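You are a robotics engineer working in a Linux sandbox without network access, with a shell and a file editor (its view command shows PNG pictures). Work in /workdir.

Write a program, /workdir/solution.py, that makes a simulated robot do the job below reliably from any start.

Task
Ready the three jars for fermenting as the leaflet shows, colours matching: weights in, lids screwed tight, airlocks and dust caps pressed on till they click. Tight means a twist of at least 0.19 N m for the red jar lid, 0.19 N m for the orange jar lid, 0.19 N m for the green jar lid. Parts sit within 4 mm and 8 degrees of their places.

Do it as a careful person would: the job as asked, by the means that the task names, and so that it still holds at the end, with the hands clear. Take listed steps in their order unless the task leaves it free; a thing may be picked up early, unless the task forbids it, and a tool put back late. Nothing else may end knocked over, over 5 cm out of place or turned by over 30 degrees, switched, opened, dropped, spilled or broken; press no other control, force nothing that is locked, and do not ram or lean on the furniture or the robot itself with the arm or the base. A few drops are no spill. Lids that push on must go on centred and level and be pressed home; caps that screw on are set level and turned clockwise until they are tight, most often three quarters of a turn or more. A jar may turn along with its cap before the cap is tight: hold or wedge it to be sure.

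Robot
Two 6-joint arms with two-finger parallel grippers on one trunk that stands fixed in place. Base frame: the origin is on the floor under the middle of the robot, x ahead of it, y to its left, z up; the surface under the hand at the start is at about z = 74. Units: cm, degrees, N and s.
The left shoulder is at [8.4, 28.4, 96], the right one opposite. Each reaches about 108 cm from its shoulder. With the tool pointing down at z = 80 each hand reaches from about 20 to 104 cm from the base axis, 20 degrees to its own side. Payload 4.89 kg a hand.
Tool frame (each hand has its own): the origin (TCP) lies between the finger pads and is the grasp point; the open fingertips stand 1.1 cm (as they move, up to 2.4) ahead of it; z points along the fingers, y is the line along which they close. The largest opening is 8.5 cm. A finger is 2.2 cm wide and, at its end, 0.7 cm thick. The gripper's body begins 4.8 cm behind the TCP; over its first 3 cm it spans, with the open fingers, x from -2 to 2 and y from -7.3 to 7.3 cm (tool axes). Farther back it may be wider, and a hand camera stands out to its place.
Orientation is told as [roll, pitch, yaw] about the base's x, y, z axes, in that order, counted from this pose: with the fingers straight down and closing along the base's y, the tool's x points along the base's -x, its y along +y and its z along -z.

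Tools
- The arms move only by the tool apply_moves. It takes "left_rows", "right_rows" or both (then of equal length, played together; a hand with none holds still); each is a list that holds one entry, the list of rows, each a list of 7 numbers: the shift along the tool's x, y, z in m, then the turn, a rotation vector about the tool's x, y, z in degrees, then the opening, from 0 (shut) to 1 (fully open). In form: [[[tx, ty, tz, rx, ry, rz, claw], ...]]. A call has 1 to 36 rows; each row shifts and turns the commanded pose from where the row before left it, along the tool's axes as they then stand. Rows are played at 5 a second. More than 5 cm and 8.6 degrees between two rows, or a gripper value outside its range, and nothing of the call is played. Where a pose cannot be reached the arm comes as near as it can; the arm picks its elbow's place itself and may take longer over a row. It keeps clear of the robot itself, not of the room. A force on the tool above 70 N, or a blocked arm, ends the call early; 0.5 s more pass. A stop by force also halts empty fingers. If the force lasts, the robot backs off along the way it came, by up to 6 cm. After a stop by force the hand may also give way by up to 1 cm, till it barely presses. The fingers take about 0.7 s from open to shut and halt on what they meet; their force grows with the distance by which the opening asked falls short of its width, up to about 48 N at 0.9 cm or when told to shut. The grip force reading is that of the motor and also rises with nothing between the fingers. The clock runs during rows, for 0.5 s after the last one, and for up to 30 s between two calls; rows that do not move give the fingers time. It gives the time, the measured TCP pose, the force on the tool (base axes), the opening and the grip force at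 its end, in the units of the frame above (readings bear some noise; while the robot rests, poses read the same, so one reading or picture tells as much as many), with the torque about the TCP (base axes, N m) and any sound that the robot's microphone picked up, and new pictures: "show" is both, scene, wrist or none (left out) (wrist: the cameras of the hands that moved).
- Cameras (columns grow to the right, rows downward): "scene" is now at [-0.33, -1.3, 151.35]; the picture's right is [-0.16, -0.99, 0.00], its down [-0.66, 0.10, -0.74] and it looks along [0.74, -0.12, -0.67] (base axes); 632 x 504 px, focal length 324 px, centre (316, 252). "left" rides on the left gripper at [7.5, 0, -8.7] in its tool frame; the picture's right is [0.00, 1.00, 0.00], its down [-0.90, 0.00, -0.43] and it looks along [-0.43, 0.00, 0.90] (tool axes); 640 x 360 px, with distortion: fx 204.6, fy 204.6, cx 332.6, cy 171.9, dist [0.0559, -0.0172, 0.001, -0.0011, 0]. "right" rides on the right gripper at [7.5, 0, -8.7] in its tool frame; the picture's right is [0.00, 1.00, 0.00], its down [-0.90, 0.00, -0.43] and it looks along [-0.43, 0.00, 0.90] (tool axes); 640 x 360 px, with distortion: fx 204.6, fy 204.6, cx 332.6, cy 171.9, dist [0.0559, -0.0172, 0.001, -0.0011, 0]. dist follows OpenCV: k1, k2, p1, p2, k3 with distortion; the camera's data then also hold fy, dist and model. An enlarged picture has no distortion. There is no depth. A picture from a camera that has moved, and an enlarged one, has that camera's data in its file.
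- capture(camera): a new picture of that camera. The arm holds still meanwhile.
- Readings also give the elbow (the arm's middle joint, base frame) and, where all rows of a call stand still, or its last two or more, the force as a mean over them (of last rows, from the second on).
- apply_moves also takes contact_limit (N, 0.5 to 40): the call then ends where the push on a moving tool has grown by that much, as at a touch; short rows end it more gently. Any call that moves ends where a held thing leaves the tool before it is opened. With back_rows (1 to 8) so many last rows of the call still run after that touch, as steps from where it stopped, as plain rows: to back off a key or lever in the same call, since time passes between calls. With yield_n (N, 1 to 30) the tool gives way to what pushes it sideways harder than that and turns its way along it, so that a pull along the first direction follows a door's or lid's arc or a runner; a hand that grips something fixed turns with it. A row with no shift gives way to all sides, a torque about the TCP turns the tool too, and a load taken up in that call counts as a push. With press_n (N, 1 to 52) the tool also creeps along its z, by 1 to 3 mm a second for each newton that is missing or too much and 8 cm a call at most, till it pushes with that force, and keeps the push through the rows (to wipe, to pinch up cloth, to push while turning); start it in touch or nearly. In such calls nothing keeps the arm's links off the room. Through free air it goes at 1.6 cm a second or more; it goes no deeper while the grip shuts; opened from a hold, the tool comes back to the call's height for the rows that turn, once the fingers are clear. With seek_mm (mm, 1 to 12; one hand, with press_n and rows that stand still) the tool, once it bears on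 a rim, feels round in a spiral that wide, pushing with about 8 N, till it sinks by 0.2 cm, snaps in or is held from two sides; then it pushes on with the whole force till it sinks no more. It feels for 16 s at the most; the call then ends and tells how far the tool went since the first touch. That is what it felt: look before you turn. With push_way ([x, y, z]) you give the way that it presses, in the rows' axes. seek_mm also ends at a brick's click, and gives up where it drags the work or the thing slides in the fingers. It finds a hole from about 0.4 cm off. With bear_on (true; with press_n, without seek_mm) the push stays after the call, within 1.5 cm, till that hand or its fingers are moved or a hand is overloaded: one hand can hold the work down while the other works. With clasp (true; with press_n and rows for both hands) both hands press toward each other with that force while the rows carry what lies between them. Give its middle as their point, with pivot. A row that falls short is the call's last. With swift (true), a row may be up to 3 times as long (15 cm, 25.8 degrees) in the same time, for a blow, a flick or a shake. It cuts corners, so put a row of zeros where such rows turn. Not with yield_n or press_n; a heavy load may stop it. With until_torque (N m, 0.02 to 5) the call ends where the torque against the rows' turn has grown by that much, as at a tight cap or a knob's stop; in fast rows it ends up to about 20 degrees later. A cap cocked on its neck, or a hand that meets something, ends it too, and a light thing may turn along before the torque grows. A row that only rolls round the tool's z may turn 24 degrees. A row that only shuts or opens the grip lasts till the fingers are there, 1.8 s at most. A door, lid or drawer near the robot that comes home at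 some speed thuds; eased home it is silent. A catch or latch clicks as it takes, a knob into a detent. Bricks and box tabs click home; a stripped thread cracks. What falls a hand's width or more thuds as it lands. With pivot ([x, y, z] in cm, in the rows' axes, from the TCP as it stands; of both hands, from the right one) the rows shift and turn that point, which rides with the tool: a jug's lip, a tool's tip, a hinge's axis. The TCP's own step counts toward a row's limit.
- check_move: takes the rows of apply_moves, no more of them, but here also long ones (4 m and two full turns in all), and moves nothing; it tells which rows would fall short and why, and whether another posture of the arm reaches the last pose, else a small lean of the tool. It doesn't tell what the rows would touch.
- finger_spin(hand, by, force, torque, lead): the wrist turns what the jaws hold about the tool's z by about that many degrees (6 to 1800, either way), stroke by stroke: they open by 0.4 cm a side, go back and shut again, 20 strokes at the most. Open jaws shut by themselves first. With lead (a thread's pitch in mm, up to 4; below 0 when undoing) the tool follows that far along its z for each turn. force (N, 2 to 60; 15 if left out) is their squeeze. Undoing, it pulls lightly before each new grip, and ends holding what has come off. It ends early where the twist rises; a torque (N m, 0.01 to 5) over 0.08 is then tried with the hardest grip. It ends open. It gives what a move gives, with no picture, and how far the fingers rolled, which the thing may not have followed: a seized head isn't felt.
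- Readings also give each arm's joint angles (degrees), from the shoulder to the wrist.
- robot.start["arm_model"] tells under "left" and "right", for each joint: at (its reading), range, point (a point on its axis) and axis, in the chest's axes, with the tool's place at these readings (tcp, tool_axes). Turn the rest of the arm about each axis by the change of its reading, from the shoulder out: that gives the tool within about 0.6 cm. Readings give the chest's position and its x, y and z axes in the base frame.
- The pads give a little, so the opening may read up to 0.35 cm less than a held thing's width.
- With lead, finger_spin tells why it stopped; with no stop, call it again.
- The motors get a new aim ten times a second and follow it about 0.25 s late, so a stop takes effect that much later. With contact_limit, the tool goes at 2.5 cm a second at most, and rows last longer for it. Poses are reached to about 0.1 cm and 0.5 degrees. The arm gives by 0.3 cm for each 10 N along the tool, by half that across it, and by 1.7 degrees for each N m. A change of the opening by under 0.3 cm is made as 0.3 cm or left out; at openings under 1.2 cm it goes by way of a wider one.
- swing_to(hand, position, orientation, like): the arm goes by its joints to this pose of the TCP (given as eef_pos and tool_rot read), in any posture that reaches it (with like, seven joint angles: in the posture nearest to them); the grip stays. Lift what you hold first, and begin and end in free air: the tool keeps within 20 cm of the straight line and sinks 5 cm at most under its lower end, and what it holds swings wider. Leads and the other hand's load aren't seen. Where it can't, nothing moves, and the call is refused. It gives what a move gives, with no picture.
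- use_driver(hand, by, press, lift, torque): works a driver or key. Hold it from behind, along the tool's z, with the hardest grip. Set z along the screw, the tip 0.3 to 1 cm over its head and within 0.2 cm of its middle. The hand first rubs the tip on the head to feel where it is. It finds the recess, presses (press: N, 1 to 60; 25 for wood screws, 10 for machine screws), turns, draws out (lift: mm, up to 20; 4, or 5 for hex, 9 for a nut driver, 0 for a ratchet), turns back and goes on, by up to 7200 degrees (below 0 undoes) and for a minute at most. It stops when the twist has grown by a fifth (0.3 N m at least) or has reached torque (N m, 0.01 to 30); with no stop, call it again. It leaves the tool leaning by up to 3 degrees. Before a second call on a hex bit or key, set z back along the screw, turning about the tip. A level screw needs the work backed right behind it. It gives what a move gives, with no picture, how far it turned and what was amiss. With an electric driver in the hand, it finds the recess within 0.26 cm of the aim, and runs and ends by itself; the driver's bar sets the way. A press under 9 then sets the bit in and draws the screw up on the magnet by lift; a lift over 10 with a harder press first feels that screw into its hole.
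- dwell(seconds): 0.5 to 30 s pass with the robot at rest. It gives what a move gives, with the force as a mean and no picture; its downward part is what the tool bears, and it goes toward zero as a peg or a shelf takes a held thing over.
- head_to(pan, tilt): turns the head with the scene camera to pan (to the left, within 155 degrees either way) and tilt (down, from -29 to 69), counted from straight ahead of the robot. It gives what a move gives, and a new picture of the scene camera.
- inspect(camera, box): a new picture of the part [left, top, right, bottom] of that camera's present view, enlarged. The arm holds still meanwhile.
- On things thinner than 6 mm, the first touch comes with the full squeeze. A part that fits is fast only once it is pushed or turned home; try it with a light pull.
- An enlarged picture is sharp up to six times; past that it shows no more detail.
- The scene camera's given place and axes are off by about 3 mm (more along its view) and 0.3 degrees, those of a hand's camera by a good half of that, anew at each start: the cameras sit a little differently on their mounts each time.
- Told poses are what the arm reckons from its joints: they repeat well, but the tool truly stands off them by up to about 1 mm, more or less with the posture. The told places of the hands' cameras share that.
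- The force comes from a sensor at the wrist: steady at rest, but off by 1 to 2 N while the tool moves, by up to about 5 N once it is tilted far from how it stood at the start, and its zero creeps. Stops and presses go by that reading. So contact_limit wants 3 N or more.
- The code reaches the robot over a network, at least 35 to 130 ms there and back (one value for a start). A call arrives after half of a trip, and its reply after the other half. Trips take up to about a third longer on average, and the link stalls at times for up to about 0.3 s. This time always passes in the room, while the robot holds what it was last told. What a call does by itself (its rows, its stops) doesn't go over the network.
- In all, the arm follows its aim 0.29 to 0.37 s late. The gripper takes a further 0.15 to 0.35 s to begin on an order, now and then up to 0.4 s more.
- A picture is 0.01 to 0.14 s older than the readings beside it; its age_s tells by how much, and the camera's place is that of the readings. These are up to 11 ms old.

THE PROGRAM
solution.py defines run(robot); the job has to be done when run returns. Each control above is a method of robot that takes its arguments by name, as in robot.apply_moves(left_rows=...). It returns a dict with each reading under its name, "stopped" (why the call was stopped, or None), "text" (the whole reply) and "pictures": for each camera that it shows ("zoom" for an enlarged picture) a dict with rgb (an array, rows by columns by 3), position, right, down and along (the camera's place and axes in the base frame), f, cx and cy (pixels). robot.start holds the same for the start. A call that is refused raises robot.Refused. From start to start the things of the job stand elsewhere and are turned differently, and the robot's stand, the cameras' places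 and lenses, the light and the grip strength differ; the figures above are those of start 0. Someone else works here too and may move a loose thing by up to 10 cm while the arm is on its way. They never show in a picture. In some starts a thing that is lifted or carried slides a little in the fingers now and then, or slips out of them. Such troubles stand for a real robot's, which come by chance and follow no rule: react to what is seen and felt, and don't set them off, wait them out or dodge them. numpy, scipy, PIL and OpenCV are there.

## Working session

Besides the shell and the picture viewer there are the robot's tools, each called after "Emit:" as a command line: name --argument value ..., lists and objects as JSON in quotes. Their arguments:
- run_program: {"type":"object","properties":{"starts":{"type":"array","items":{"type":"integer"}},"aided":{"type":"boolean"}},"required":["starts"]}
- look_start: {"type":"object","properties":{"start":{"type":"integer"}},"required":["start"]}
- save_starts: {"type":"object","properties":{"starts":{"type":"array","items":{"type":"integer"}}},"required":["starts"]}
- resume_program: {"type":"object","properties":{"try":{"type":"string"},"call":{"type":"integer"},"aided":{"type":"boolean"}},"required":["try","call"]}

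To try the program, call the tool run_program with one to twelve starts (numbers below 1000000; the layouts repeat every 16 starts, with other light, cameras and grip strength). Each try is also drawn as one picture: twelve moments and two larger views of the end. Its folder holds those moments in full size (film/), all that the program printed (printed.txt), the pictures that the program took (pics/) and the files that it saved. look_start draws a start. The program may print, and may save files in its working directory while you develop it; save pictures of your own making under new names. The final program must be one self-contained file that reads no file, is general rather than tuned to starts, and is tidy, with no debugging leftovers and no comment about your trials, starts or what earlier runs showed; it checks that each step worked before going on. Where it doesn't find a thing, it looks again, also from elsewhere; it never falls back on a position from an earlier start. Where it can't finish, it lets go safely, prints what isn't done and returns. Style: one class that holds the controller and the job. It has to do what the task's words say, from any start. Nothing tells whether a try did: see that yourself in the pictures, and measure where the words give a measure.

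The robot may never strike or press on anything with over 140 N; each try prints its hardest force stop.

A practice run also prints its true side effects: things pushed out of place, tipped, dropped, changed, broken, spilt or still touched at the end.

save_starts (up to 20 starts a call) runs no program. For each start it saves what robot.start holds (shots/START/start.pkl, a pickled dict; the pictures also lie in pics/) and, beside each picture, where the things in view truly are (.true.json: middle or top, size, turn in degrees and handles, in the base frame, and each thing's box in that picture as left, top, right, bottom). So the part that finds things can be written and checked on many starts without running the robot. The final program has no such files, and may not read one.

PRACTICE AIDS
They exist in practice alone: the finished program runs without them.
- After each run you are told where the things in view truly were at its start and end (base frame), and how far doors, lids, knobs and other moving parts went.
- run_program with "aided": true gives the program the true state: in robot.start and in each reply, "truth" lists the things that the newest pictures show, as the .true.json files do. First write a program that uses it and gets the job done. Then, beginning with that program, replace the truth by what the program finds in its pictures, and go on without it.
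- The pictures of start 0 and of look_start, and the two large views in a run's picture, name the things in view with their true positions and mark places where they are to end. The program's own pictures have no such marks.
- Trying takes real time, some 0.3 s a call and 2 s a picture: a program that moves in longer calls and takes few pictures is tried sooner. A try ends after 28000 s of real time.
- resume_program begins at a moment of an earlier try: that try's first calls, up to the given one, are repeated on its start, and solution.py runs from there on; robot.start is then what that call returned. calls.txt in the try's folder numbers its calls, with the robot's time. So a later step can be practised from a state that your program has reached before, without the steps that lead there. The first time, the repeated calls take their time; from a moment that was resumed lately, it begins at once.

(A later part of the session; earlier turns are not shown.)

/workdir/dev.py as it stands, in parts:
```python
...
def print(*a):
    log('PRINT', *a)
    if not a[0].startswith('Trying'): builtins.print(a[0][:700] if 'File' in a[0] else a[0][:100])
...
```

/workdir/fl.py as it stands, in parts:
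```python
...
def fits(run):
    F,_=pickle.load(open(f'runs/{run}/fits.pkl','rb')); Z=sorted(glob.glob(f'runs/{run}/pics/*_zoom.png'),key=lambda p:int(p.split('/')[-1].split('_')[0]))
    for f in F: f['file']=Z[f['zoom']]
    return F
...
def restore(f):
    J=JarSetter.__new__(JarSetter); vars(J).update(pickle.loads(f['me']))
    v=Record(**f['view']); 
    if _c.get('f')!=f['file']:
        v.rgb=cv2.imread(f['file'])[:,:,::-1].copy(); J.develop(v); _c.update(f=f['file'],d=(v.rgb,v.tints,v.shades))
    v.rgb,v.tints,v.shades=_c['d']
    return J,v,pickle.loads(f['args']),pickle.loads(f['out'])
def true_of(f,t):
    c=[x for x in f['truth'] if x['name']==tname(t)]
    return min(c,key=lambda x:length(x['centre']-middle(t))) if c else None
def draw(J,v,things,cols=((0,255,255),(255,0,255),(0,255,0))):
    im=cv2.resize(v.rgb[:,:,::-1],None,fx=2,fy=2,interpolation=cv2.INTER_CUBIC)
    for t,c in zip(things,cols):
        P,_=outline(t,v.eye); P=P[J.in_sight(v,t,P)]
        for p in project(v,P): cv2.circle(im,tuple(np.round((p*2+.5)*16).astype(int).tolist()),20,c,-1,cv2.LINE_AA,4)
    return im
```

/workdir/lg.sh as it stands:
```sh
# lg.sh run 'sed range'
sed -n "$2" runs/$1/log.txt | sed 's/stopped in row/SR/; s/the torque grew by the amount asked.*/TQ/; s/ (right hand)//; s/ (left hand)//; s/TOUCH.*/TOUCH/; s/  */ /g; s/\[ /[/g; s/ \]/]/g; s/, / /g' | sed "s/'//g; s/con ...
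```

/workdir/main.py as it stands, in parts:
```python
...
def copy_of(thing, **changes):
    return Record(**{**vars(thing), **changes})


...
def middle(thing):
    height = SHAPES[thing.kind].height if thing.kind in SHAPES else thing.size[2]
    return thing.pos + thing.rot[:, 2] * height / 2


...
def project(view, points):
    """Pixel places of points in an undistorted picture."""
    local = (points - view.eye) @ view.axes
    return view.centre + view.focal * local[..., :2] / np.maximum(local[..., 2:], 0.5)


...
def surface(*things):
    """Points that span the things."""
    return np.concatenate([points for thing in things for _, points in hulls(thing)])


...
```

```bash
cd /workdir && grep -n "TAKE\|ASIDE\|MOUNT" runs/014_start26/log.txt | cut -c1-200
```

```text
10:TAKE red jar [81.2  31.55 79.25] left [81.2  31.55 82.42  0.    0.  ] open 8.3 cost 3.7 direct True
21:MOUNT red jar red
33:TAKE orange jar [70.56 19.57 79.25] right [70.56 19.57 82.42  0.    0.  ] open 8.3 cost 4.1 direct True
44:MOUNT orange jar orange
56:TAKE green cap [ 94.79 -17.54  74.7 ] right [ 94.37 -17.42  76.66 -15.    15.  ] open 6.7 cost 15.0 direct False
66:ASIDE green cap
76:TAKE green jar [86.13 19.45 79.25] right [85.73 19.22 82.3  30.   30.  ] open 8.3 cost 8.3 direct True
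86:MOUNT green jar green
98:TAKE first weight [66.87 -1.76 75.1 ] right [66.87 -1.76 77.95  0.    0.  ] open 4.2 cost 3.3 direct True
108:MOUNT first weight green
120:TAKE second weight [66.5   8.35 75.1 ] left [66.5   8.35 77.95  0.    0.  ] open 4.2 cost 3.8 direct True
131:MOUNT second weight red
143:TAKE third weight [99.74 25.05 75.1 ] left [99.21 25.05 77.88  0.   15.  ] open 4.2 cost 14.9 direct False
153:ASIDE third weight
163:TAKE third weight [77.56 15.   75.1 ] right [77.56 15.   77.95  0.    0.  ] open 4.2 cost 5.5 direct True
174:MOUNT third weight orange
202:TAKE green airlock [75.86 -6.14 75.6 ] right [76.67 -6.27 76.82 -9.36 15.  ] open 6.0 cost 14.9 direct False
212:ASIDE green airlock
222:TAKE green cap [ 74.92 -14.98  74.7 ] right [ 74.92 -14.98  76.58 -15.     0.  ] open 6.7 cost 14.1 direct False
232:ASIDE green cap
242:TAKE green cap [74.97 -9.95 74.7 ] right [ 74.97  -9.95  76.58 -45.     0.  ] open 6.7 cost 14.6 direct False
252:ASIDE green cap
262:TAKE green airlock [72.5  -2.48 75.6 ] right [73.65 -2.48 76.86 -0.    0.  ] open 6.0 cost 14.0 direct False
272:ASIDE green airlock
282:TAKE green cap [ 75.   -14.96  74.7 ] right [ 75.   -14.96  76.58 -15.     0.  ] open 6.7 cost 14.2 direct False
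292:ASIDE green cap
302:TAKE green cap [75.06 -9.99 74.7 ] right [ 75.06  -9.99  76.58 -45.     0.  ] open 6.7 cost 14.6 direct False
313:ASIDE green cap
323:TAKE green airlock [72.59 -2.51 75.6 ] right [73.74 -2.51 76.86  0.    0.  ] open 6.0 cost 14.0 direct False
333:ASIDE green airlock
343:TAKE green airlock [72.58 -2.57 75.6 ] right [73.73 -2.57 76.86 -0.    0.  ] open 6.0 cost 14.0 direct False
353:ASIDE green airlock
363:TAKE green cap [ 75.01 -15.    74.7 ] right [ 75.01 -15.    76.58 -15.     0.  ] open 6.7 cost 14.2 direct False
373:ASIDE green cap
383:TAKE green cap [ 74.99 -10.01  74.7 ] right [ 74.99 -10.01  76.58 -45.     0.  ] open 6.7 cost 14.6 direct False
393:ASIDE green cap
403:TAKE green airlock [72.59 -2.47 75.6 ] right [73.74 -2.47 76.86  0.    0.  ] open 6.0 cost 14.0 direct False
414:ASIDE green airlock
424:TAKE red airlock [ 81.65 -26.36  75.6 ] right [ 81.24 -25.28  76.86 -69.26   0.  ] open 6.0 cost 14.7 direct False
434:ASIDE red airlock
444:TAKE green airlock [72.46 -2.55 75.6 ] right [73.61 -2.55 76.86 -0.    0.  ] open 6.0 cost 14.0 direct False
454:ASIDE green airlock
464:TAKE green cap [ 75.04 -15.04  74.7 ] right [ 75.04 -15.04  76.58 -15.     0.  ] open 6.7 cost 14.2 direct False
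474:ASIDE green cap
484:TAKE green cap [75.   -9.99 74.7 ] right [ 75.    -9.99  76.58 -45.     0.  ] open 6.7 cost 14.6 direct False
494:ASIDE green cap
504:TAKE red cap [ 66.55 -12.43  74.7 ] right [ 66.55 -12.43  76.58   0.     0.  ] open 6.7 cost 13.9 direct False
514:ASIDE red cap
524:TAKE green airlock [72.53 -2.52 75.6 ] right [73.68 -2.52 76.86  0.    0.  ] open 6.0 cost 14.0 direct False
534:ASIDE green airlock
544:TAKE green airlock [72.54 -4.99 75.6 ] right [73.65 -4.69 76.86 15.    0.  ] open 6.0 cost 14.1 direct False
554:ASIDE green airlock
564:TAKE red airlock [ 80.08 -25.04  75.6 ] right [ 78.93 -25.04  76.86  -0.     0.  ] open 6.0 cost 14.0 direct False
575:ASIDE red airlock
585:TAKE green airlock [72.53 -5.   75.6 ] right [73.64 -4.71 76.86 15.    0.  ] open 6.0 cost 14.1 direct False
595:ASIDE green airlock
605:TAKE orange lid [97.52  2.42 74.95] right [97.19  1.85 76.3  60.   30.  ] open 8.5 cost 18.7 direct False
611:TAKE red airlock [ 79.98 -25.04  75.6 ] right [ 78.83 -25.04  76.86   0.     0.  ] open 6.0 cost 14.0 direct False
621:ASIDE red airlock
631:TAKE green cap [ 75.01 -15.02  74.7 ] right [ 75.01 -15.02  76.58 -15.     0.  ] open 6.7 cost 14.2 direct False
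641:ASIDE green cap
651:TAKE green airlock [72.5  -4.99 75.6 ] right [73.61 -4.7  76.86 15.    0.  ] open 6.0 cost 14.5 direct False
663:ASIDE green airlock
673:TAKE red airlock [ 80.1  -25.05  75.6 ] right [ 78.95 -25.05  76.86   0.     0.  ] open 6.0 cost 14.0 direct False
683:ASIDE red airlock
693:TAKE orange lid [97.66  2.48 74.95] left [ 97.42   3.38  76.11 -75.    45.  ] open 7.6 cost 20.1 direct False
705:ASIDE orange lid
715:TAKE orange cap [ 69.43 -22.74  74.7 ] right [ 69.43 -22.74  76.58   0.     0.  ] open 6.7 cost 14.0 direct False
726:ASIDE orange cap
736:TAKE red airlock [ 80.05 -24.98  75.6 ] right [ 78.9  -24.98  76.86  -0.     0.  ] open 6.0 cost 14.9 direct False
746:ASIDE red airlock
756:TAKE red airlock [ 75.1  -22.52  75.6 ] right [ 73.95 -22.52  76.86   0.     0.  ] open 6.0 cost 14.0 direct False
766:ASIDE red airlock
776:TAKE red airlock [ 75.12 -22.53  75.6 ] right [ 73.97 -22.53  76.86  -0.     0.  ] open 6.0 cost 14.0 direct False
786:ASIDE red airlock
796:TAKE green airlock [72.56 -2.48 75.6 ] right [73.71 -2.48 76.86 -0.    0.  ] open 6.0 cost 14.0 direct False
806:ASIDE green airlock
816:TAKE green cap [ 72.52 -12.47  74.7 ] right [ 72.52 -12.47  76.58  -0.     0.  ] open 6.7 cost 14.0 direct False
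826:ASIDE green cap
836:TAKE green cap [ 75.04 -15.    74.7 ] right [ 75.04 -15.    76.58  45.     0.  ] open 6.7 cost 14.5 direct False
849:ASIDE green cap
859:TAKE red cap [72.53  7.5  74.7 ] left [72.53  7.5  76.58 -0.    0.  ] open 6.7 cost 14.0 direct False
870:ASIDE red cap
880:TAKE red airlock [ 75.03 -22.71  75.6 ] right [ 73.88 -22.71  76.86  -0.2    0.  ] open 6.0 cost 14.0 direct False
891:ASIDE red airlock
901:TAKE green airlock [72.48 -2.49 75.6 ] right [73.63 -2.49 76.86 -0.    0.  ] open 6.0 cost 14.0 direct False
911:ASIDE green airlock
```

```bash
cd /workdir && ./lg.sh 014_start26 '119,201p' 200; grep -c . runs/014_start26/calls.txt; ls runs/014_start26
```

```text
ADVANCE weight call 81
TAKE second weight [66.5 8.35 75.1] left [66.5 8.35 77.95 0. 0.] open 4.2 cost 3.8 direct True
 #82 t154.8 travel r n19 [48.27 -58.32 108.03 0.2 -0.2] F [-0.5 0.2 -0.9] M [-0.03 -0.06 -0.01] w 1.64 0.0 
 #83 t159.1 travel l n18 [66.43 8.4 82.17 0. -0.] F [-0.4 0.1 0.2] M [-0.03 -0.06 -0.01] w 4.16 0.0 
 fit45 z25 refind second weight q0.88 d[-0.13 0.09 0.] err [-0.03 -0.06 0.] tilt 0.0/0 
 fit46 z25 refind second weight q0.87 d[0.04 -0.05 0.] err [-0.03 -0.06 0.] tilt 0.0/0 
 #85 t160.1 glide l n1 [66.36 8.5 81.14 0. -0.] F [0.0 0.1 0.2] M [-0.02 -0.02 0.01] w 4.16 0.0 
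 #86 t162.4 glide l n8 [66.36 8.4 77.95 0. -0.] F [-0.4 0.4 -0.1] M [-0.08 -0.06 -0.01] w 4.16 0.1 {cl: 5} 
 fit47 z26 refind second weight q0.92 d[0.03 0. 0.] err [-0.01 -0.06 0.] tilt 0.0/0 
 fit48 z26 refind second weight q0.92 d[0.03 -0. 0.] err [-0. -0.06 0.] tilt 0.0/0 
 #88 t164.2 grip l n2 [66.36 8.37 77.95 0. 0.1] F [0.3 -0.1 0.4] M [-0.01 0.0 -0.03] w 1.4 47.3 
 #89 t165.7 glide l n4 [66.37 8.39 82.17 0. -0.] F [-0.3 0.2 -0.7] M [-0.04 -0.05 -0.04] w 1.4 47.9 
MOUNT second weight red
 #90 t170.0 travel l n18 [86.18 6.89 91.43 74.9 -0.] F [-0.3 0.1 -0.8] M [-0.02 -0.05 -0.02] w 1.4 47.7 
 fit49 z27 check_load second weight q0.82 d[-0. -0.02 0.01] err [-0.01 -0. -0.01] tilt 0.1/0 prior err [-0.01 0.02 -0.02] tilt 0.1/0
 fit50 z27 check_load second weight q0.83 d[-0. -0.02 0.01] err [-0.01 -0. -0.02] tilt 0.3/0 prior err [-0.01 0.02 -0.02] tilt 0.1/0
 fit51 z27 check_load second weight q0.83 d[0. -0.02 0.01] err [-0.01 -0. -0.02] tilt 0.3/0 prior err [-0.01 0.02 -0.02] tilt 0.1/0
 fit52 z27 find_seat red jar q0.98 d[0.02 0. 0.01] err [-0.07 -0.04 0.06] tilt 0.0/0 
 #92 t171.7 glide l n4 [85.42 4.08 89.92 74.9 -0.] F [-0.2 0.2 -0.8] M [-0.03 -0.03 0.0] w 1.4 48.0 
 #93 t176.6 insert l n21 [85.46 4.07 86.35 74.9 -0.] F [-0.3 -0.3 0.3] M [0.06 -0.02 -0.01] w 1.4 47.6 {cl: 3.5} SR 21: TOUCH
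 #94 t177.9 grip l n2 [85.44 4.06 86.4 74.9 0.5] F [-1.3 0.5 1.2] M [-0.01 -0.11 -0.01] w 1.56 0.0 
 #95 t179.4 glide l n4 [85.43 4.04 90.5 74.9 0.5] F [-0.3 0.1 -0.1] M [-0.01 -0.06 0.0] w 1.6 0.1 
 fit53 z28 find_seated second weight q0.92 d[0.01 0.01 -0.19] err [-0.05 -0.03 0.01] tilt 0.0/0 
ADVANCE weight call 96
TAKE third weight [99.74 25.05 75.1] left [99.21 25.05 77.88 0. 15.] open 4.2 cost 14.9 direct False
 #97 t184.1 travel l n18 [99.18 25.15 81.97 0.17 15.] F [-0.7 -0.1 0.1] M [-0.01 -0.13 0.0] w 4.2 0.0 
 fit54 z29 refind third weight q0.85 d[0.19 0.24 0.] err [-0.06 -0.01 0.] tilt 0.0/0 
 fit55 z29 refind third weight q0.85 d[0. -0.06 0.] err [-0.06 -0.01 0.] tilt 0.0/0 
 #99 t185.2 glide l n1 [99.38 25.28 81.18 0.17 15.] F [-0.6 0.2 -0.1] M [-0.07 -0.09 -0.04] w 4.24 0.1 
 #100 t187.4 glide l n8 [99.45 25.28 77.79 -0.33 14.9] F [-0.2 -0.1 0.2] M [-0.02 -0.07 -0.03] w 4.2 0.1 {cl: 5} 
 fit56 z30 refind third weight q0.97 d[0.02 0.02 0.] err [-0.05 0.02 0.] tilt 0.0/0 
 fit57 z30 refind third weight q0.97 d[0.02 0.02 0.] err [-0.05 0.02 0.] tilt 0.0/0 
 #102 t189.5 grip l n2 [99.45 25.28 77.82 -0.3 15.] F [-0.4 0.1 0.2] M [-0.04 -0.08 -0.03] w 1.4 47.8 
 #103 t191.0 glide l n4 [99.49 25.26 82.04 -0.33 14.9] F [-0.1 0.1 -1.4] M [-0.05 -0.08 -0.05] w 1.4 48.5 
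ASIDE third weight
 #104 t193.8 travel l n10 [76.96 14.92 81.75 0.17 14.9] F [-0.3 0.1 -0.5] M [-0.03 -0.09 -0.03] w 1.4 47.5 
 fit58 z31 check_load third weight q0.91 d[-0. -0.01 0.01] err [0.06 0.01 -0.06] tilt 0.1/0 prior err [0.06 0.02 -0.07] tilt 0.1/0
 fit59 z31 check_load third weight q0.91 d[-0. -0.01 0.01] err [0.06 0.01 -0.06] tilt 0.2/0 prior err [0.06 0.02 -0.07] tilt 0.1/0
 fit60 z31 check_load third weight q0.91 d[-0. -0.01 0.01] err [0.06 0.01 -0.06] tilt 0.2/0 prior err [0.06 0.02 -0.07] tilt 0.1/0
 #106 t196.0 glide l n7 [77.05 15.01 78.66 0.17 14.9] F [-0.3 -0.2 0.3] M [0.0 -0.05 -0.02] w 1.4 48.1 {cl: 4} 
 #107 t198.7 glide l n13 [77.05 15. 77.79 0.15 15.2] F [-0.2 -0.2 0.7] M [0.02 -0.04 -0.01] w 1.4 47.7 {cl: 3} SR 10: TOUCH
 #108 t200.2 grip l n2 [77.05 15. 77.8 0.15 15.2] F [-0.4 0.0 0.3] M [0.01 -0.08 -0.02] w 2.64 0.0 
 #109 t201.6 glide l n4 [77.03 14.98 81.96 0.15 15.2] F [0.0 -0.2 -0.4] M [-0.01 -0.05 -0.02] w 2.64 0.1 
ADVANCE weight call 109
TAKE third weight [77.56 15. 75.1] right [77.56 15. 77.95 0. 0.] open 4.2 cost 5.5 direct True
 #110 t205.7 travel l n17 [48.12 54.18 107.87 -0.4 0.2] F [-0.1 0.0 -0.6] M [0.01 -0.03 -0.02] w 2.64 0.1 
 #111 t211.2 travel r n24 [77.55 14.97 82.21 0.2 -0.] F [0.1 -0.2 0.2] M [0.05 0.0 0.0] w 4.24 0.1 
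 fit61 z32 refind third weight q0.90 d[0.07 -0.06 0.] err [0.03 -0.06 0.] tilt 0.0/0 
 fit62 z32 refind third weight q0.90 d[0.07 -0.06 0.] err [0.03 -0.06 0.] tilt 0.0/0 
 #113 t212.3 glide r n1 [77.65 14.94 81.11 -0.4 -0.1] F [0.0 -0.6 0.1] M [0.1 -0.01 0.02] w 4.24 0.1 
 #114 t214.6 glide r n8 [77.64 14.93 77.93 0.1 -0.1] F [-0.3 -0.2 0.3] M [0.03 -0.03 0.01] w 4.24 0.0 {cl: 5} 
 fit63 z33 refind third weight q0.94 d[-0.02 0.03 0.] err [0.01 -0.03 0.] tilt 0.0/0 
 fit64 z33 refind third weight q0.94 d[-0.02 0.03 0.] err [0.01 -0.03 0.] tilt 0.0/0 
 #116 t216.7 grip r n2 [77.65 14.93 77.94 0.2 -0.1] F [0.0 -0.3 0.3] M [0.05 0.0 0.01] w 1.4 47.8 
 #117 t218.1 glide r n4 [77.68 14.93 82.09 0.2 -0.1] F [0.2 0.1 -1.2] M [0.0 0.03 0.0] w 1.4 47.6 
MOUNT third weight orange
 #118 t222.3 travel r n17 [87.08 -7.21 91.41 -60.1 -0.2] F [0.0 0.5 -0.7] M [-0.06 0.0 0.01] w 1.4 47.5 
 fit65 z34 check_load third weight q0.87 d[-0.02 -0. 0.04] err [0.05 -0.07 0.01] tilt 0.2/0 prior err [0.07 -0.07 -0.03] tilt 0.2/0
 fit66 z34 check_load third weight q0.87 d[-0.02 -0. 0.04] err [0.05 -0.07 0.01] tilt 0.2/0 prior err [0.07 -0.07 -0.03] tilt 0.2/0
 fit67 z34 check_load third weight q0.87 d[-0.02 -0. 0.04] err [0.05 -0.07 0.01] tilt 0.2/0 prior err [0.07 -0.07 -0.03] tilt 0.2/0
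 fit68 z34 find_seat orange jar q1.03 d[0.02 -0.02 0.03] err [0.03 -0.02 0.08] tilt 0.0/0 
 #120 t224.0 glide r n4 [85.66 -4.52 89.9 -60. -0.2] F [0.3 -0.5 -0.4] M [0.08 0.05 0.01] w 1.4 47.3 
 #121 t228.8 insert r n21 [85.65 -4.57 86.35 -60.1 -0.2] F [-0.3 0.0 0.5] M [0.01 -0.05 0.0] w 1.4 47.3 {cl: 3.5} SR 21: TOUCH
 #122 t230.5 grip r n2 [85.65 -4.54 86.37 -60.1 -0.1] F [0.0 0.0 0.0] M [0.01 0.01 -0.01] w 1.4 1.0 
 #123 t232.0 glide r n4 [85.63 -4.59 90.54 -60.1 -0.2] F [-0.1 0.1 -1.1] M [0.0 0.0 -0.01] w 1.4 0.8 
 fit69 z35 find_seated third weight q0.37 d[-0.06 0.26 -0.12] err [-0.03 0.24 -4.12] tilt 0.0/1 
PRINT Trying again: the third weight doesnt sit in its place.
 #125 t237.0 travel r n21 [48.16 -58.11 107.9 0.3 0.1] F [-0.2 0.4 -0.4] M [-0.05 -0.03 0.0] w 1.4 1.1 
 #129 t242.4 travel l n21 [86.82 -0.36 90.68 74.8 -30.1] F [-0.4 -1.2 -1.5] M [0.02 -0.06 -0.02] w 8.52 0.1 
 fit70 z39 find_seated third weight q0.57 d[0.03 0.18 0.83] err [0.17 -8.44 1.03] tilt 0.0/0 
 #131 t247.4 travel l n21 [47.72 53.89 108.17 0.2 -0.] F [0.2 -0.3 0.0] M [0.06 0.01 0.0] w 8.52 0.0 
 #132 t251.5 travel r n17 [92.2 -38.33 84.63 -74.8 -29.8] F [0.2 1.6 -1.6] M [-0.08 0.05 0.05] w 8.52 0.1 heard: crash
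 fit71 z40 find_seated third weight q0.00 d[0. 0. 0.] err [-0.27 8.38 0.2] tilt 0.0/0 
 #134 t255.8 travel r n17 [47.91 -57.74 108.05 -0.4 -0.] F [0.0 -0.1 -0.3] M [0.03 0.03 0.0] w 8.52 0.1 
 #135 t260.5 travel l n20 [92.72 8.89 90.48 89.85 -29.9] F [-0.4 -1.1 -1.7] M [0.01 -0.04 -0.01] w 8.52 0.1 
 fit72 z41 find_seated third weight q0.43 d[0.43 0.71 0.22] err [0.56 -7.91 0.42] tilt 0.0/0 
 #137 t265.4 travel l n20 [47.85 53.85 108.01 0.2 0.2] F [-0.1 -0.4 -0.1] M [0.03 -0.03 0.0] w 8.52 0.1 
 #138 t269.9 travel r n19 [92.93 -18.19 90.6 -90.05 -29.8] F [1.3 0.9 -1.0] M [-0.02 0.18 0.11] w 8.52 0.2 
 fit73 z42 search third weight q0.51 d[0.37 -0.31 0.] err [-3. 3.58 -8.23] tilt 134.0/0 
 fit74 z42 search third weight q0.00 d[0. 0. 0.] err [-3.37 3.89 -8.23] tilt 134.0/0 
 fit75 z42 search third weight q0.61 d[0.39 -0.29 0.] err [-2.84 3.42 -8.23] tilt 134.0/0 
 fit76 z42 search third weight q0.62 d[1.3 -0.47 1.94] err [-1.93 3.23 -6.3] tilt 151.0/0 
ADVANCE weight call 139
606
calls.txt
film
film.png
fits.pkl
log.txt
pics
printed.txt
solution.py
```

```bash
cd /workdir && ./lg.sh 014_start27 '1,16p' 200; grep -n "orange airlock" runs/014_start27/log.txt | cut -c1-170 | head -30
```

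```text
 #2 t2.6 glide l n9 [48. 54.01 108.07 -0. 0.1] F [0.5 -0.5 -0.1] M [0.07 0.05 -0.02] w 8.53 0.0 
 #4 t6.2 glide r n10 [48.01 -57.97 108. 0. -0.] F [0.1 -0.4 -1.0] M [0.07 -0.01 -0.01] w 8.53 0.0 
votes -1.74
 #9 t14.8 travel l n20 [89.04 4.18 90.64 89.8 -29.7] F [0.6 0.2 -0.5] M [-0.11 0.06 -0.04] w 8.53 0.1 
 fit0 z5 refind holder q0.93 d[0.72 -0.64 0.] err [0.03 -0.08 0.] tilt 0.0/0 
 fit1 z5 refind holder q0.93 d[-0.18 -0.03 0.] err [0.03 -0.07 0.] tilt 0.0/0 
votes 0.0
 #11 t19.7 travel l n20 [47.74 54.02 107.59 0.3 0.2] F [0.5 -0.2 -0.2] M [0.03 0.07 -0.01] w 8.53 0.1 
 #12 t23.9 travel r n17 [92.65 -29.98 90.58 -90.05 -30.] F [0.6 0.9 -0.2] M [-0.1 -0.01 0.08] w 8.53 0.0 
 #14 t28.1 travel r n17 [47.98 -58.05 107.8 0. -0.] F [0.8 0.4 -0.6] M [-0.05 0.09 -0.01] w 8.53 0.0 
 #15 t32.9 travel l n21 [91.31 3.46 90.74 89.7 -30.] F [0.1 0.1 -0.3] M [-0.1 -0.01 0.0] w 8.53 0.1 
 #17 t36.8 travel l n15 [76.03 19.48 90.6 0.15 -30.] F [0.7 -0.4 0.3] M [0.1 0.09 -0.02] w 8.53 0.0 
 #19 t39.4 travel l n9 [83.47 36.52 90.58 -44.8 -30.] F [0.3 -1.0 -0.1] M [0.18 0.06 -0.03] w 8.53 0.0 
 #21 t45.8 travel l n28 [101.29 31.7 90.69 -240.3 -30.1] F [0.1 0.1 -0.4] M [-0.12 -0.04 -0.01] w 8.53 0.1 
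cam {scene: array([0.72 -0.64 0.]) left: array([-0.08 0.05 -0.16]) right: array([-0.02 -0.11 0.06])} missing [orange airlock]
 #23 t51.8 travel l n19 [47.92 53.88 107.84 -0. 0.2] F [0.1 0.1 -0.3] M [-0.02 0.02 -0.01] w 8.53 0.1 
15:cam {'scene': array([ 0.72, -0.64,  0.  ]), 'left': array([-0.08,  0.05, -0.16]), 'right': array([-0.02, -0.11,  0.06])} missing ['orange airlock']
339:  fit108 z63 find_seated orange airlock q0.00 d[0. 0. 0.] err [-7.98 33.16 10.55] tilt 0.0/0 
341:  fit109 z64 find_seated orange airlock q0.00 d[0. 0. 0.] err [-7.98 33.16 10.55] tilt 0.0/0 
344:  fit110 z65 search orange airlock q0.00 d[0. 0. 0.] err [-6.77 33.8   0.  ] tilt 0.0/0 
345:  fit111 z65 search orange airlock q0.00 d[0. 0. 0.] err [-6.77 33.8   0.  ] tilt 0.0/0 
346:  fit112 z65 find_seated orange airlock q0.16 d[-0.09  0.14  0.12] err [-8.06 33.3  10.67] tilt 0.0/0 
348:  fit113 z66 search orange airlock q0.00 d[0. 0. 0.] err [-11.79  31.35  -2.5 ] tilt 90.0/0 
349:  fit114 z66 search orange airlock q0.00 d[0. 0. 0.] err [-11.79  31.35  -2.5 ] tilt 90.0/0 
350:  fit115 z66 search orange airlock q0.00 d[0. 0. 0.] err [-11.27  31.28  -2.5 ] tilt 90.0/0 
351:  fit116 z66 search orange airlock q0.00 d[0. 0. 0.] err [-11.27  31.28  -2.5 ] tilt 90.0/0 
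352:  fit117 z66 search orange airlock q0.00 d[0. 0. 0.] err [-11.42  30.7   -2.5 ] tilt 90.0/0 
353:  fit118 z66 search orange airlock q0.00 d[0. 0. 0.] err [-11.42  30.7   -2.5 ] tilt 90.0/0 
354:  fit119 z66 find_seated orange airlock q0.00 d[0. 0. 0.] err [-7.98 33.16 10.55] tilt 0.0/0 
357:  fit120 z67 find_seated orange airlock q0.00 d[0. 0. 0.] err [-7.98 33.16 10.55] tilt 0.0/0 
360:  fit121 z68 search orange airlock q0.00 d[0. 0. 0.] err [-6.76 33.77  0.  ] tilt 0.0/0 
361:  fit122 z68 search orange airlock q0.00 d[0. 0. 0.] err [-6.76 33.77  0.  ] tilt 0.0/0 
362:  fit123 z68 find_seated orange airlock q0.14 d[-0.12  0.14  0.05] err [-8.1 33.3 10.6] tilt 0.0/0 
364:  fit124 z69 search orange airlock q0.00 d[0. 0. 0.] err [-11.79  31.5   -2.5 ] tilt 90.0/0 
365:  fit125 z69 search orange airlock q0.00 d[0. 0. 0.] err [-11.79  31.5   -2.5 ] tilt 90.0/0 
366:  fit126 z69 search orange airlock q0.00 d[0. 0. 0.] err [-11.2   31.24  -2.5 ] tilt 90.0/0 
367:  fit127 z69 search orange airlock q0.00 d[0. 0. 0.] err [-11.2   31.24  -2.5 ] tilt 90.0/0 
368:  fit128 z69 search orange airlock q0.00 d[0. 0. 0.] err [-13.44  28.96  -2.5 ] tilt 90.0/0 
369:  fit129 z69 search orange airlock q0.00 d[0. 0. 0.] err [-13.44  28.96  -2.5 ] tilt 90.0/0 
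370:  fit130 z69 search orange airlock q0.00 d[0. 0. 0.] err [-10.96  30.74   0.  ] tilt 0.0/0 
371:  fit131 z69 search orange airlock q0.00 d[0. 0. 0.] err [-10.96  30.74   0.  ] tilt 0.0/0 
372:  fit132 z69 find_seated orange airlock q0.00 d[0. 0. 0.] err [-7.98 33.16 10.55] tilt 0.0/0 
375:  fit133 z70 find_seated orange airlock q0.00 d[0. 0. 0.] err [-7.98 33.16 10.55] tilt 0.0/0 
377:  fit134 z71 find_seated orange airlock q0.00 d[0. 0. 0.] err [-7.98 33.16 10.55] tilt 0.0/0 
379:  fit135 z72 find_seated orange airlock q0.00 d[0. 0. 0.] err [-7.98 33.16 10.55] tilt 0.0/0 
381:  fit136 z73 find_seated orange airlock q0.00 d[0. 0. 0.] err [-7.98 33.16 10.55] tilt 0.0/0 
```

```bash
cd /workdir && grep -n "TAKE red cap" runs/014_start16/log.txt; ./lg.sh 014_start16 '470,500p' 200; echo; ./lg.sh 014_start16 '530,575p' 200 | grep -v "fit.*refind"
```

```text
469:TAKE red cap [100.95   5.87  74.7 ] left [100.13   6.09  76.58 -15.    30.  ] open 6.7 cost 7.9 direct True
547:TAKE red cap [ 75.01 -22.58  74.7 ] right [ 75.01 -22.58  76.58 -15.     0.  ] open 6.7 cost 3.3 direct True
 #334 t689.4 travel r n20 [48.21 -58.18 108.32 0.3 0.2] F [1.3 -0.4 -0.3] M [0.06 0.2 0.0] w 5.37 0.0 
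 #335 t694.8 travel l n23 [100.13 6.07 80.74 -14.85 29.9] F [-0.3 0.0 -1.3] M [0.01 -0.15 0.01] w 6.73 0.0 
 fit153 z75 refind red cap q0.93 d[0.23 0.15 0.] err [-0.02 -0.08 0.] tilt 0.0/0 
 fit154 z75 refind red cap q0.93 d[-0.03 0.06 0.] err [-0.02 -0.08 -0.] tilt 0.0/0 
 #337 t696.1 glide l n1 [100.36 6.3 79.85 -15.3 30.2] F [0.2 -0.1 -1.3] M [0.04 -0.11 0.0] w 6.73 0.0 
 #338 t698.5 glide l n8 [100.43 6.17 76.53 -14.7 30.1] F [-0.1 -0.3 -0.6] M [0.09 -0.1 0.03] w 6.73 0.0 {cl: 5} 
 fit155 z76 refind red cap q0.89 d[-0.05 0.02 0.] err [-0.07 -0.05 -0.] tilt 0.0/0 
 fit156 z76 refind red cap q0.89 d[-0.05 0.02 0.] err [-0.07 -0.05 0.] tilt 0.0/0 
 #340 t699.7 glide l n1 [100.28 6.29 76.64 -15.3 30.2] F [-0.1 -0.3 -0.9] M [0.08 -0.13 0.02] w 6.73 0.1 {cl: 5} 
 #341 t702.2 grip l n2 [100.26 6.29 76.6 -15.3 30.1] F [0.1 0.3 -1.2] M [0.0 -0.11 -0.01] w 3.89 43.3 
 #342 t703.9 glide l n4 [100.25 6.3 80.76 -15.3 30.1] F [0.1 0.5 -1.8] M [-0.01 -0.16 -0.05] w 3.89 43.2 
MOUNT red cap red
 #343 t708.2 travel l n17 [71.03 -10.72 96.75 -0.05 30.1] F [0.6 -0.1 -1.3] M [0.09 -0.06 0.0] w 3.89 43.2 
 fit157 z77 check_load red cap q0.69 d[-0.22 0. 0.16] err [-0.29 -0.02 0.21] tilt 0.1/0 prior err [-0.06 -0.02 0.05] tilt 0.1/0
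 fit158 z77 check_load red cap q0.68 d[-0.23 0.01 0.11] err [-0.3 -0.01 0.16] tilt 1.7/0 prior err [-0.06 -0.02 0.05] tilt 0.1/0
 fit159 z77 check_load red cap q0.71 d[-0.09 0. 0.01] err [-0.16 -0.01 0.06] tilt 2.6/0 prior err [-0.06 -0.02 0.05] tilt 0.1/0
 fit160 z77 find_seat red airlock q0.80 d[0.06 0. -0.03] err [0.09 -0.1 -0.08] tilt 0.0/0 
 #345 t709.7 glide l n2 [71.24 -10.4 95.07 -0.05 30.2] F [0.7 0.0 -0.8] M [0.08 -0.03 0.01] w 3.89 43.4 
 #346 t711.6 insert l n12 [71.19 -10.56 94.52 -0.05 30.1] F [0.2 -0.3 0.4] M [0.09 -0.02 0.02] w 3.89 43.2 {cl: 3.5} SR 7: TOUCH
 #347 t712.9 glide l n2 [71.17 -10.55 95.75 -0.05 30.1] F [0.7 0.0 -1.6] M [0.07 -0.07 -0.03] w 3.89 42.9 
 #348 t714.1 glide l n2 [71.18 -10.55 97.21 -0.05 30.1] F [0.1 -0.3 -1.2] M [0.12 -0.12 0.01] w 3.89 43.7 
 #349 t715.9 travel l n5 [71.19 -10.57 96.57 -0.05 30.1] F [0.5 -0.1 -1.0] M [0.09 -0.05 0.02] w 3.89 43.8 
 fit161 z78 check_load red cap q0.72 d[-0.08 -0. 0.05] err [-0.41 -0.07 0.18] tilt 0.1/0 prior err [-0.33 -0.07 0.13] tilt 0.1/0
 fit162 z78 check_load red cap q0.74 d[0.01 0.01 -0.04] err [-0.32 -0.06 0.09] tilt 1.3/0 prior err [-0.33 -0.07 0.13] tilt 0.1/0
 fit163 z78 check_load red cap q0.69 d[0.01 0.03 -0.08] err [-0.32 -0.03 0.05] tilt 2.3/0 prior err [-0.33 -0.07 0.13] tilt 0.1/0
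 fit164 z78 find_seat red airlock q0.82 d[-0.02 0. -0.06] err [0.08 -0.1 -0.11] tilt 0.0/0 
 #351 t717.4 glide l n2 [71.26 -10.48 95.01 0.45 30.1] F [0.6 -0.1 -0.6] M [0.08 -0.01 0.0] w 3.89 44.3 
 #352 t719.4 insert l n12 [71.25 -10.48 94.57 0.45 30.1] F [1.0 -0.1 0.5] M [0.07 0.04 0.01] w 3.89 43.5 {cl: 3.5} SR 7: TOUCH
 #353 t720.6 glide l n2 [71.28 -10.45 95.75 0.45 30.1] F [0.6 0.1 -1.6] M [0.08 -0.09 -0.03] w 3.89 43.4 
 #354 t721.7 glide l n1 [71.46 -10.48 94.98 -0.05 30.1] F [0.3 -0.1 -0.7] M [0.08 -0.06 0.02] w 3.89 43.2 
 #355 t723.6 insert l n12 [71.44 -10.57 94.56 -0.05 30.1] F [1.0 -0.2 0.3] M [0.09 0.01 0.02] w 3.89 43.9 {cl: 3.5} SR 7: TOUCH

 #382 t760.6 insert l n12 [71.3 -10.72 94.51 0.45 30.] F [1.1 -0.4 0.2] M [0.14 0.01 0.02] w 3.89 43.0 {cl: 3.5} SR 6: TOUCH
 #383 t761.8 glide l n2 [71.31 -10.7 95.72 0.45 30.] F [0.6 -0.4 -1.8] M [0.13 -0.11 0.01] w 3.89 42.8 
 #384 t762.8 glide l n1 [71.54 -10.83 94.86 -0.05 30.] F [0.8 0.0 -0.8] M [0.08 -0.01 0.0] w 3.89 43.7 
 #385 t764.6 insert l n12 [71.67 -10.76 94.53 -0.05 30.] F [0.6 0.4 -0.2] M [0.03 -0.06 -0.05] w 3.89 43.5 {cl: 3.5} SR 6: TOUCH
 #386 t765.9 glide l n2 [71.66 -10.75 95.75 -0.05 30.] F [0.6 0.3 -1.3] M [0.03 -0.06 -0.04] w 3.89 43.6 
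 #387 t767.1 glide l n2 [71.64 -10.73 97.17 -0.05 30.] F [0.5 -0.3 -0.9] M [0.11 -0.05 -0.01] w 3.89 43.2 
PRINT Trying again: the red cap doesnt go into its seat.
ASIDE red cap
 #388 t770.8 travel l n14 [74.54 -22.58 80.26 -0.05 30.] F [0.5 0.5 -1.2] M [0.02 -0.07 -0.03] w 3.89 42.6 
 fit169 z80 check_load red cap q0.69 d[0.02 -0.02 -0.01] err [-0.49 0.04 0.31] tilt 0.1/3 prior err [-0.51 0.05 0.32] tilt 0.1/3
 fit170 z80 check_load red cap q0.69 d[0.11 -0.02 -0.09] err [-0.4 0.04 0.22] tilt 1.0/3 prior err [-0.51 0.05 0.32] tilt 0.1/3
 fit171 z80 check_load red cap q0.54 d[-1.16 -0.04 0.91] err [-1.67 0.02 1.22] tilt 6.2/3 prior err [-0.51 0.05 0.32] tilt 0.1/3
 #390 t773.3 glide l n7 [74.53 -22.47 77.03 -0.05 30.] F [0.7 0.0 -0.9] M [0.08 -0.04 0.02] w 3.89 44.0 {cl: 4} 
 #391 t775.4 glide l n12 [74.52 -22.59 76.65 0. 30.8] F [1.0 -0.1 -0.7] M [0.09 -0.06 0.01] w 3.89 43.5 {cl: 3} SR 7: TOUCH
 #392 t777.0 grip l n2 [74.53 -22.47 76.66 -0.05 30.3] F [0.4 -0.3 -0.4] M [0.13 -0.03 0.03] w 5.08 0.1 
 #393 t778.6 glide l n4 [74.53 -22.47 80.85 -0.05 30.3] F [0.3 0.2 -1.5] M [0.05 -0.11 -0.04] w 5.08 0.2 
ADVANCE cap call 393
TAKE red cap [75.01 -22.58 74.7] right [75.01 -22.58 76.58 -15. 0.] open 6.7 cost 3.3 direct True
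 #394 t785.9 travel l n30 [48.08 54.09 107.74 0.2 0.2] F [0.3 -0.3 -0.1] M [0.08 0.01 -0.01] w 5.08 0.0 
 #395 t790.1 travel r n17 [75.09 -22.55 80.84 -15. -0.] F [0.6 -0.6 -1.2] M [0.06 0.08 0.02] w 6.76 0.1 
 #397 t791.4 glide r n1 [75.52 -22.45 79.75 -15. -0.2] F [1.0 -0.5 -1.6] M [0.05 0.16 0.02] w 6.76 0.0 
 #398 t793.9 glide r n8 [75.67 -22.41 76.57 -15. -0.] F [0.4 -0.5 -0.8] M [0.05 0.08 0.03] w 6.76 0.1 {cl: 5} 
 #400 t795.2 glide r n1 [75.57 -22.4 76.6 -15. -0.] F [0.2 -0.4 -0.7] M [0.04 0.05 0.03] w 6.76 0.1 {cl: 5} 
 #401 t797.7 grip r n2 [75.52 -22.4 76.59 -15. 0.5] F [0.5 -0.2 -0.8] M [0.01 0.1 0.01] w 3.83 43.6 
 #402 t799.3 glide r n4 [75.5 -22.42 80.81 -15. 0.4] F [0.7 -0.3 -1.3] M [0.03 0.13 0.0] w 3.83 43.1 
MOUNT red cap red
 #403 t803.1 travel r n14 [74.56 -11.91 96.71 -30. 0.6] F [0.9 0.0 -1.3] M [-0.01 0.14 0.01] w 3.83 43.0 
 fit176 z83 check_load red cap q0.84 d[-0. 0. -0.] err [-0.01 0.07 0.02] tilt 0.2/0 prior err [-0.01 0.06 0.02] tilt 0.2/0
 fit177 z83 check_load red cap q0.83 d[-0.01 0.01 0.02] err [-0.02 0.07 0.04] tilt 0.3/0 prior err [-0.01 0.06 0.02] tilt 0.2/0
 fit178 z83 check_load red cap q0.83 d[-0.01 0.01 0.02] err [-0.02 0.07 0.04] tilt 0.2/0 prior err [-0.01 0.06 0.02] tilt 0.2/0
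 fit179 z83 find_seat red airlock q0.77 d[-0.06 0.11 0.] err [0.03 0.01 -0.05] tilt 0.0/0 
 #405 t805.0 glide r n4 [71.83 -10.4 95.16 -29.9 0.5] F [1.1 -0.8 -0.9] M [0.11 0.17 0.02] w 3.83 42.5 
 #406 t807.8 insert r n12 [71.81 -10.32 93.65 -29.9 0.3] F [0.1 -0.7 -0.3] M [0.0 0.01 0.02] w 3.83 43.3 {cl: 3.5} SR 11: TOUCH
 #407 t809.4 press r n4 [71.85 -10.29 93.6 -29.9 0.6] F [-0.6 -1.7 16.0] M [-0.01 0.1 0.01] w 3.83 42.9 {press_n: 17} 
 #408 t811.0 press r n4 [71.85 -10.32 93.5 -29.9 0.7] F [-1.3 -2.1 20.5] M [-0.17 0.13 0.04] w 3.83 42.9 {press_n: 22} heard: snap
 #409 t812.5 press r n3 [71.84 -10.35 93.51 -29.9 0.4] F [0.1 -0.6 3.6] M [-0.01 0.02 0.04] w 3.89 42.5 {press_n: 3} 
 #410 t814.5 grip r n2 [71.84 -10.35 93.51 -29.8 0.3] F [0.3 0.0 -1.0] M [-0.02 0.06 0.01] w 5.31 0.0 
 #411 t816.3 glide r n4 [71.85 -10.34 97.48 -29.9 0.2] F [0.4 0.2 -1.7] M [-0.04 0.09 0.01] w 5.31 0.1 
 fit180 z84 find_seated red cap q0.90 d[0.06 0.07 -0.12] err [-0.01 0.08 -0.02] tilt 0.0/0 
 #413 t820.8 travel r n17 [47.8 -57.98 107.95 -0.4 0.4] F [0.9 -0.1 -0.6] M [0.01 0.15 0.0] w 5.31 0.1 
```

```bash
cd /workdir && cat > vf.py <<'E'
"""vf.py run:fit ... -> v/a.png : yellow = fitted, magenta = truth (centre shifted)"""
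import sys
from fl import *
ims=[]
for a in sys.argv[1:]:
    run,i=a.split(':'); f=fits(run)[int(i)]; J,v,args,out=restore(f); t=true_of(f,out)
    T=[out]+([copy_of(args[0],pos=args[0].pos+t['centre']-middle(args[0]))] if t else [])
    im=draw(J,v,T); raw=draw(J,v,[])
    P=project(v,surface(*T))*2; lo=np.maximum(P.min(0)-40,0).astype(int); hi=(P.max(0)+40).astype(int)
    c=np.hstack([x[lo[1]:hi[1],lo[0]:hi[0]] for x in(raw,im)]); s=min(1400/c.shape[1],500/c.shape[0]); c=cv2.resize(c,None,fx=s,fy=s,interpolation=cv2.INTER_AREA)
    ims.append(np.pad(c,((0,4),(0,1400-c.shape[1]),(0,0))))
cv2.imwrite('v/a.png',np.vstack(ims))
E
python vf.py 014_start16:157; grep -h "check_load.*\(cap\|lid\)" runs/014_*/log.txt | awk 'NR%3==1' | sed 's/tilt [0-9.\/]* prior/P/; s/check_load//; s/  */ /g' | awk '{print}' | python -c "
import sys,re,numpy as np
for l in sys.stdin:
    v=[np.array(x.split(),float) for x in re.findall(r'\[(.*?)\]',l)]
    if len(v)==3 and max(np.linalg.norm(v[1]),np.linalg.norm(v[2]))>.17: print(l.strip())
"
```

```text
fit157 z77 red cap q0.69 d[-0.22 0. 0.16] err [-0.29 -0.02 0.21] P err [-0.06 -0.02 0.05] tilt 0.1/0
fit161 z78 red cap q0.72 d[-0.08 -0. 0.05] err [-0.41 -0.07 0.18] P err [-0.33 -0.07 0.13] tilt 0.1/0
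fit165 z79 red cap q0.70 d[-0.16 0.03 0.15] err [-0.53 -0.01 0.38] P err [-0.37 -0.04 0.23] tilt 0.1/2
fit169 z80 red cap q0.69 d[ 0.02 -0.02 -0.01] err [-0.49 0.04 0.31] P err [-0.51 0.05 0.32] tilt 0.1/3
fit143 z72 red cap q0.73 d[ 0.04 -0.01 -0.42] err [-0.02 0.01 0.01] P err [-0.06 0.01 0.43] tilt 0.4/0
fit253 z118 orange lid q0.80 d[ 0.01 -0.01 0.01] err [-0.22 -0. -0.02] P err [-0.23 0.01 -0.03] tilt 0.2/0
fit7 z8 orange cap q0.58 d[-0.19 -0.02 -0.27] err [-0.44 0.03 0.31] P err [-0.25 0.05 0.58] tilt 0.3/4
fit152 z73 green cap q0.75 d[ 0.07 -0.01 -0.14] err [ 0. -0.03 -0.17] P err [-0.07 -0.03 -0.03] tilt 0.1/0
```

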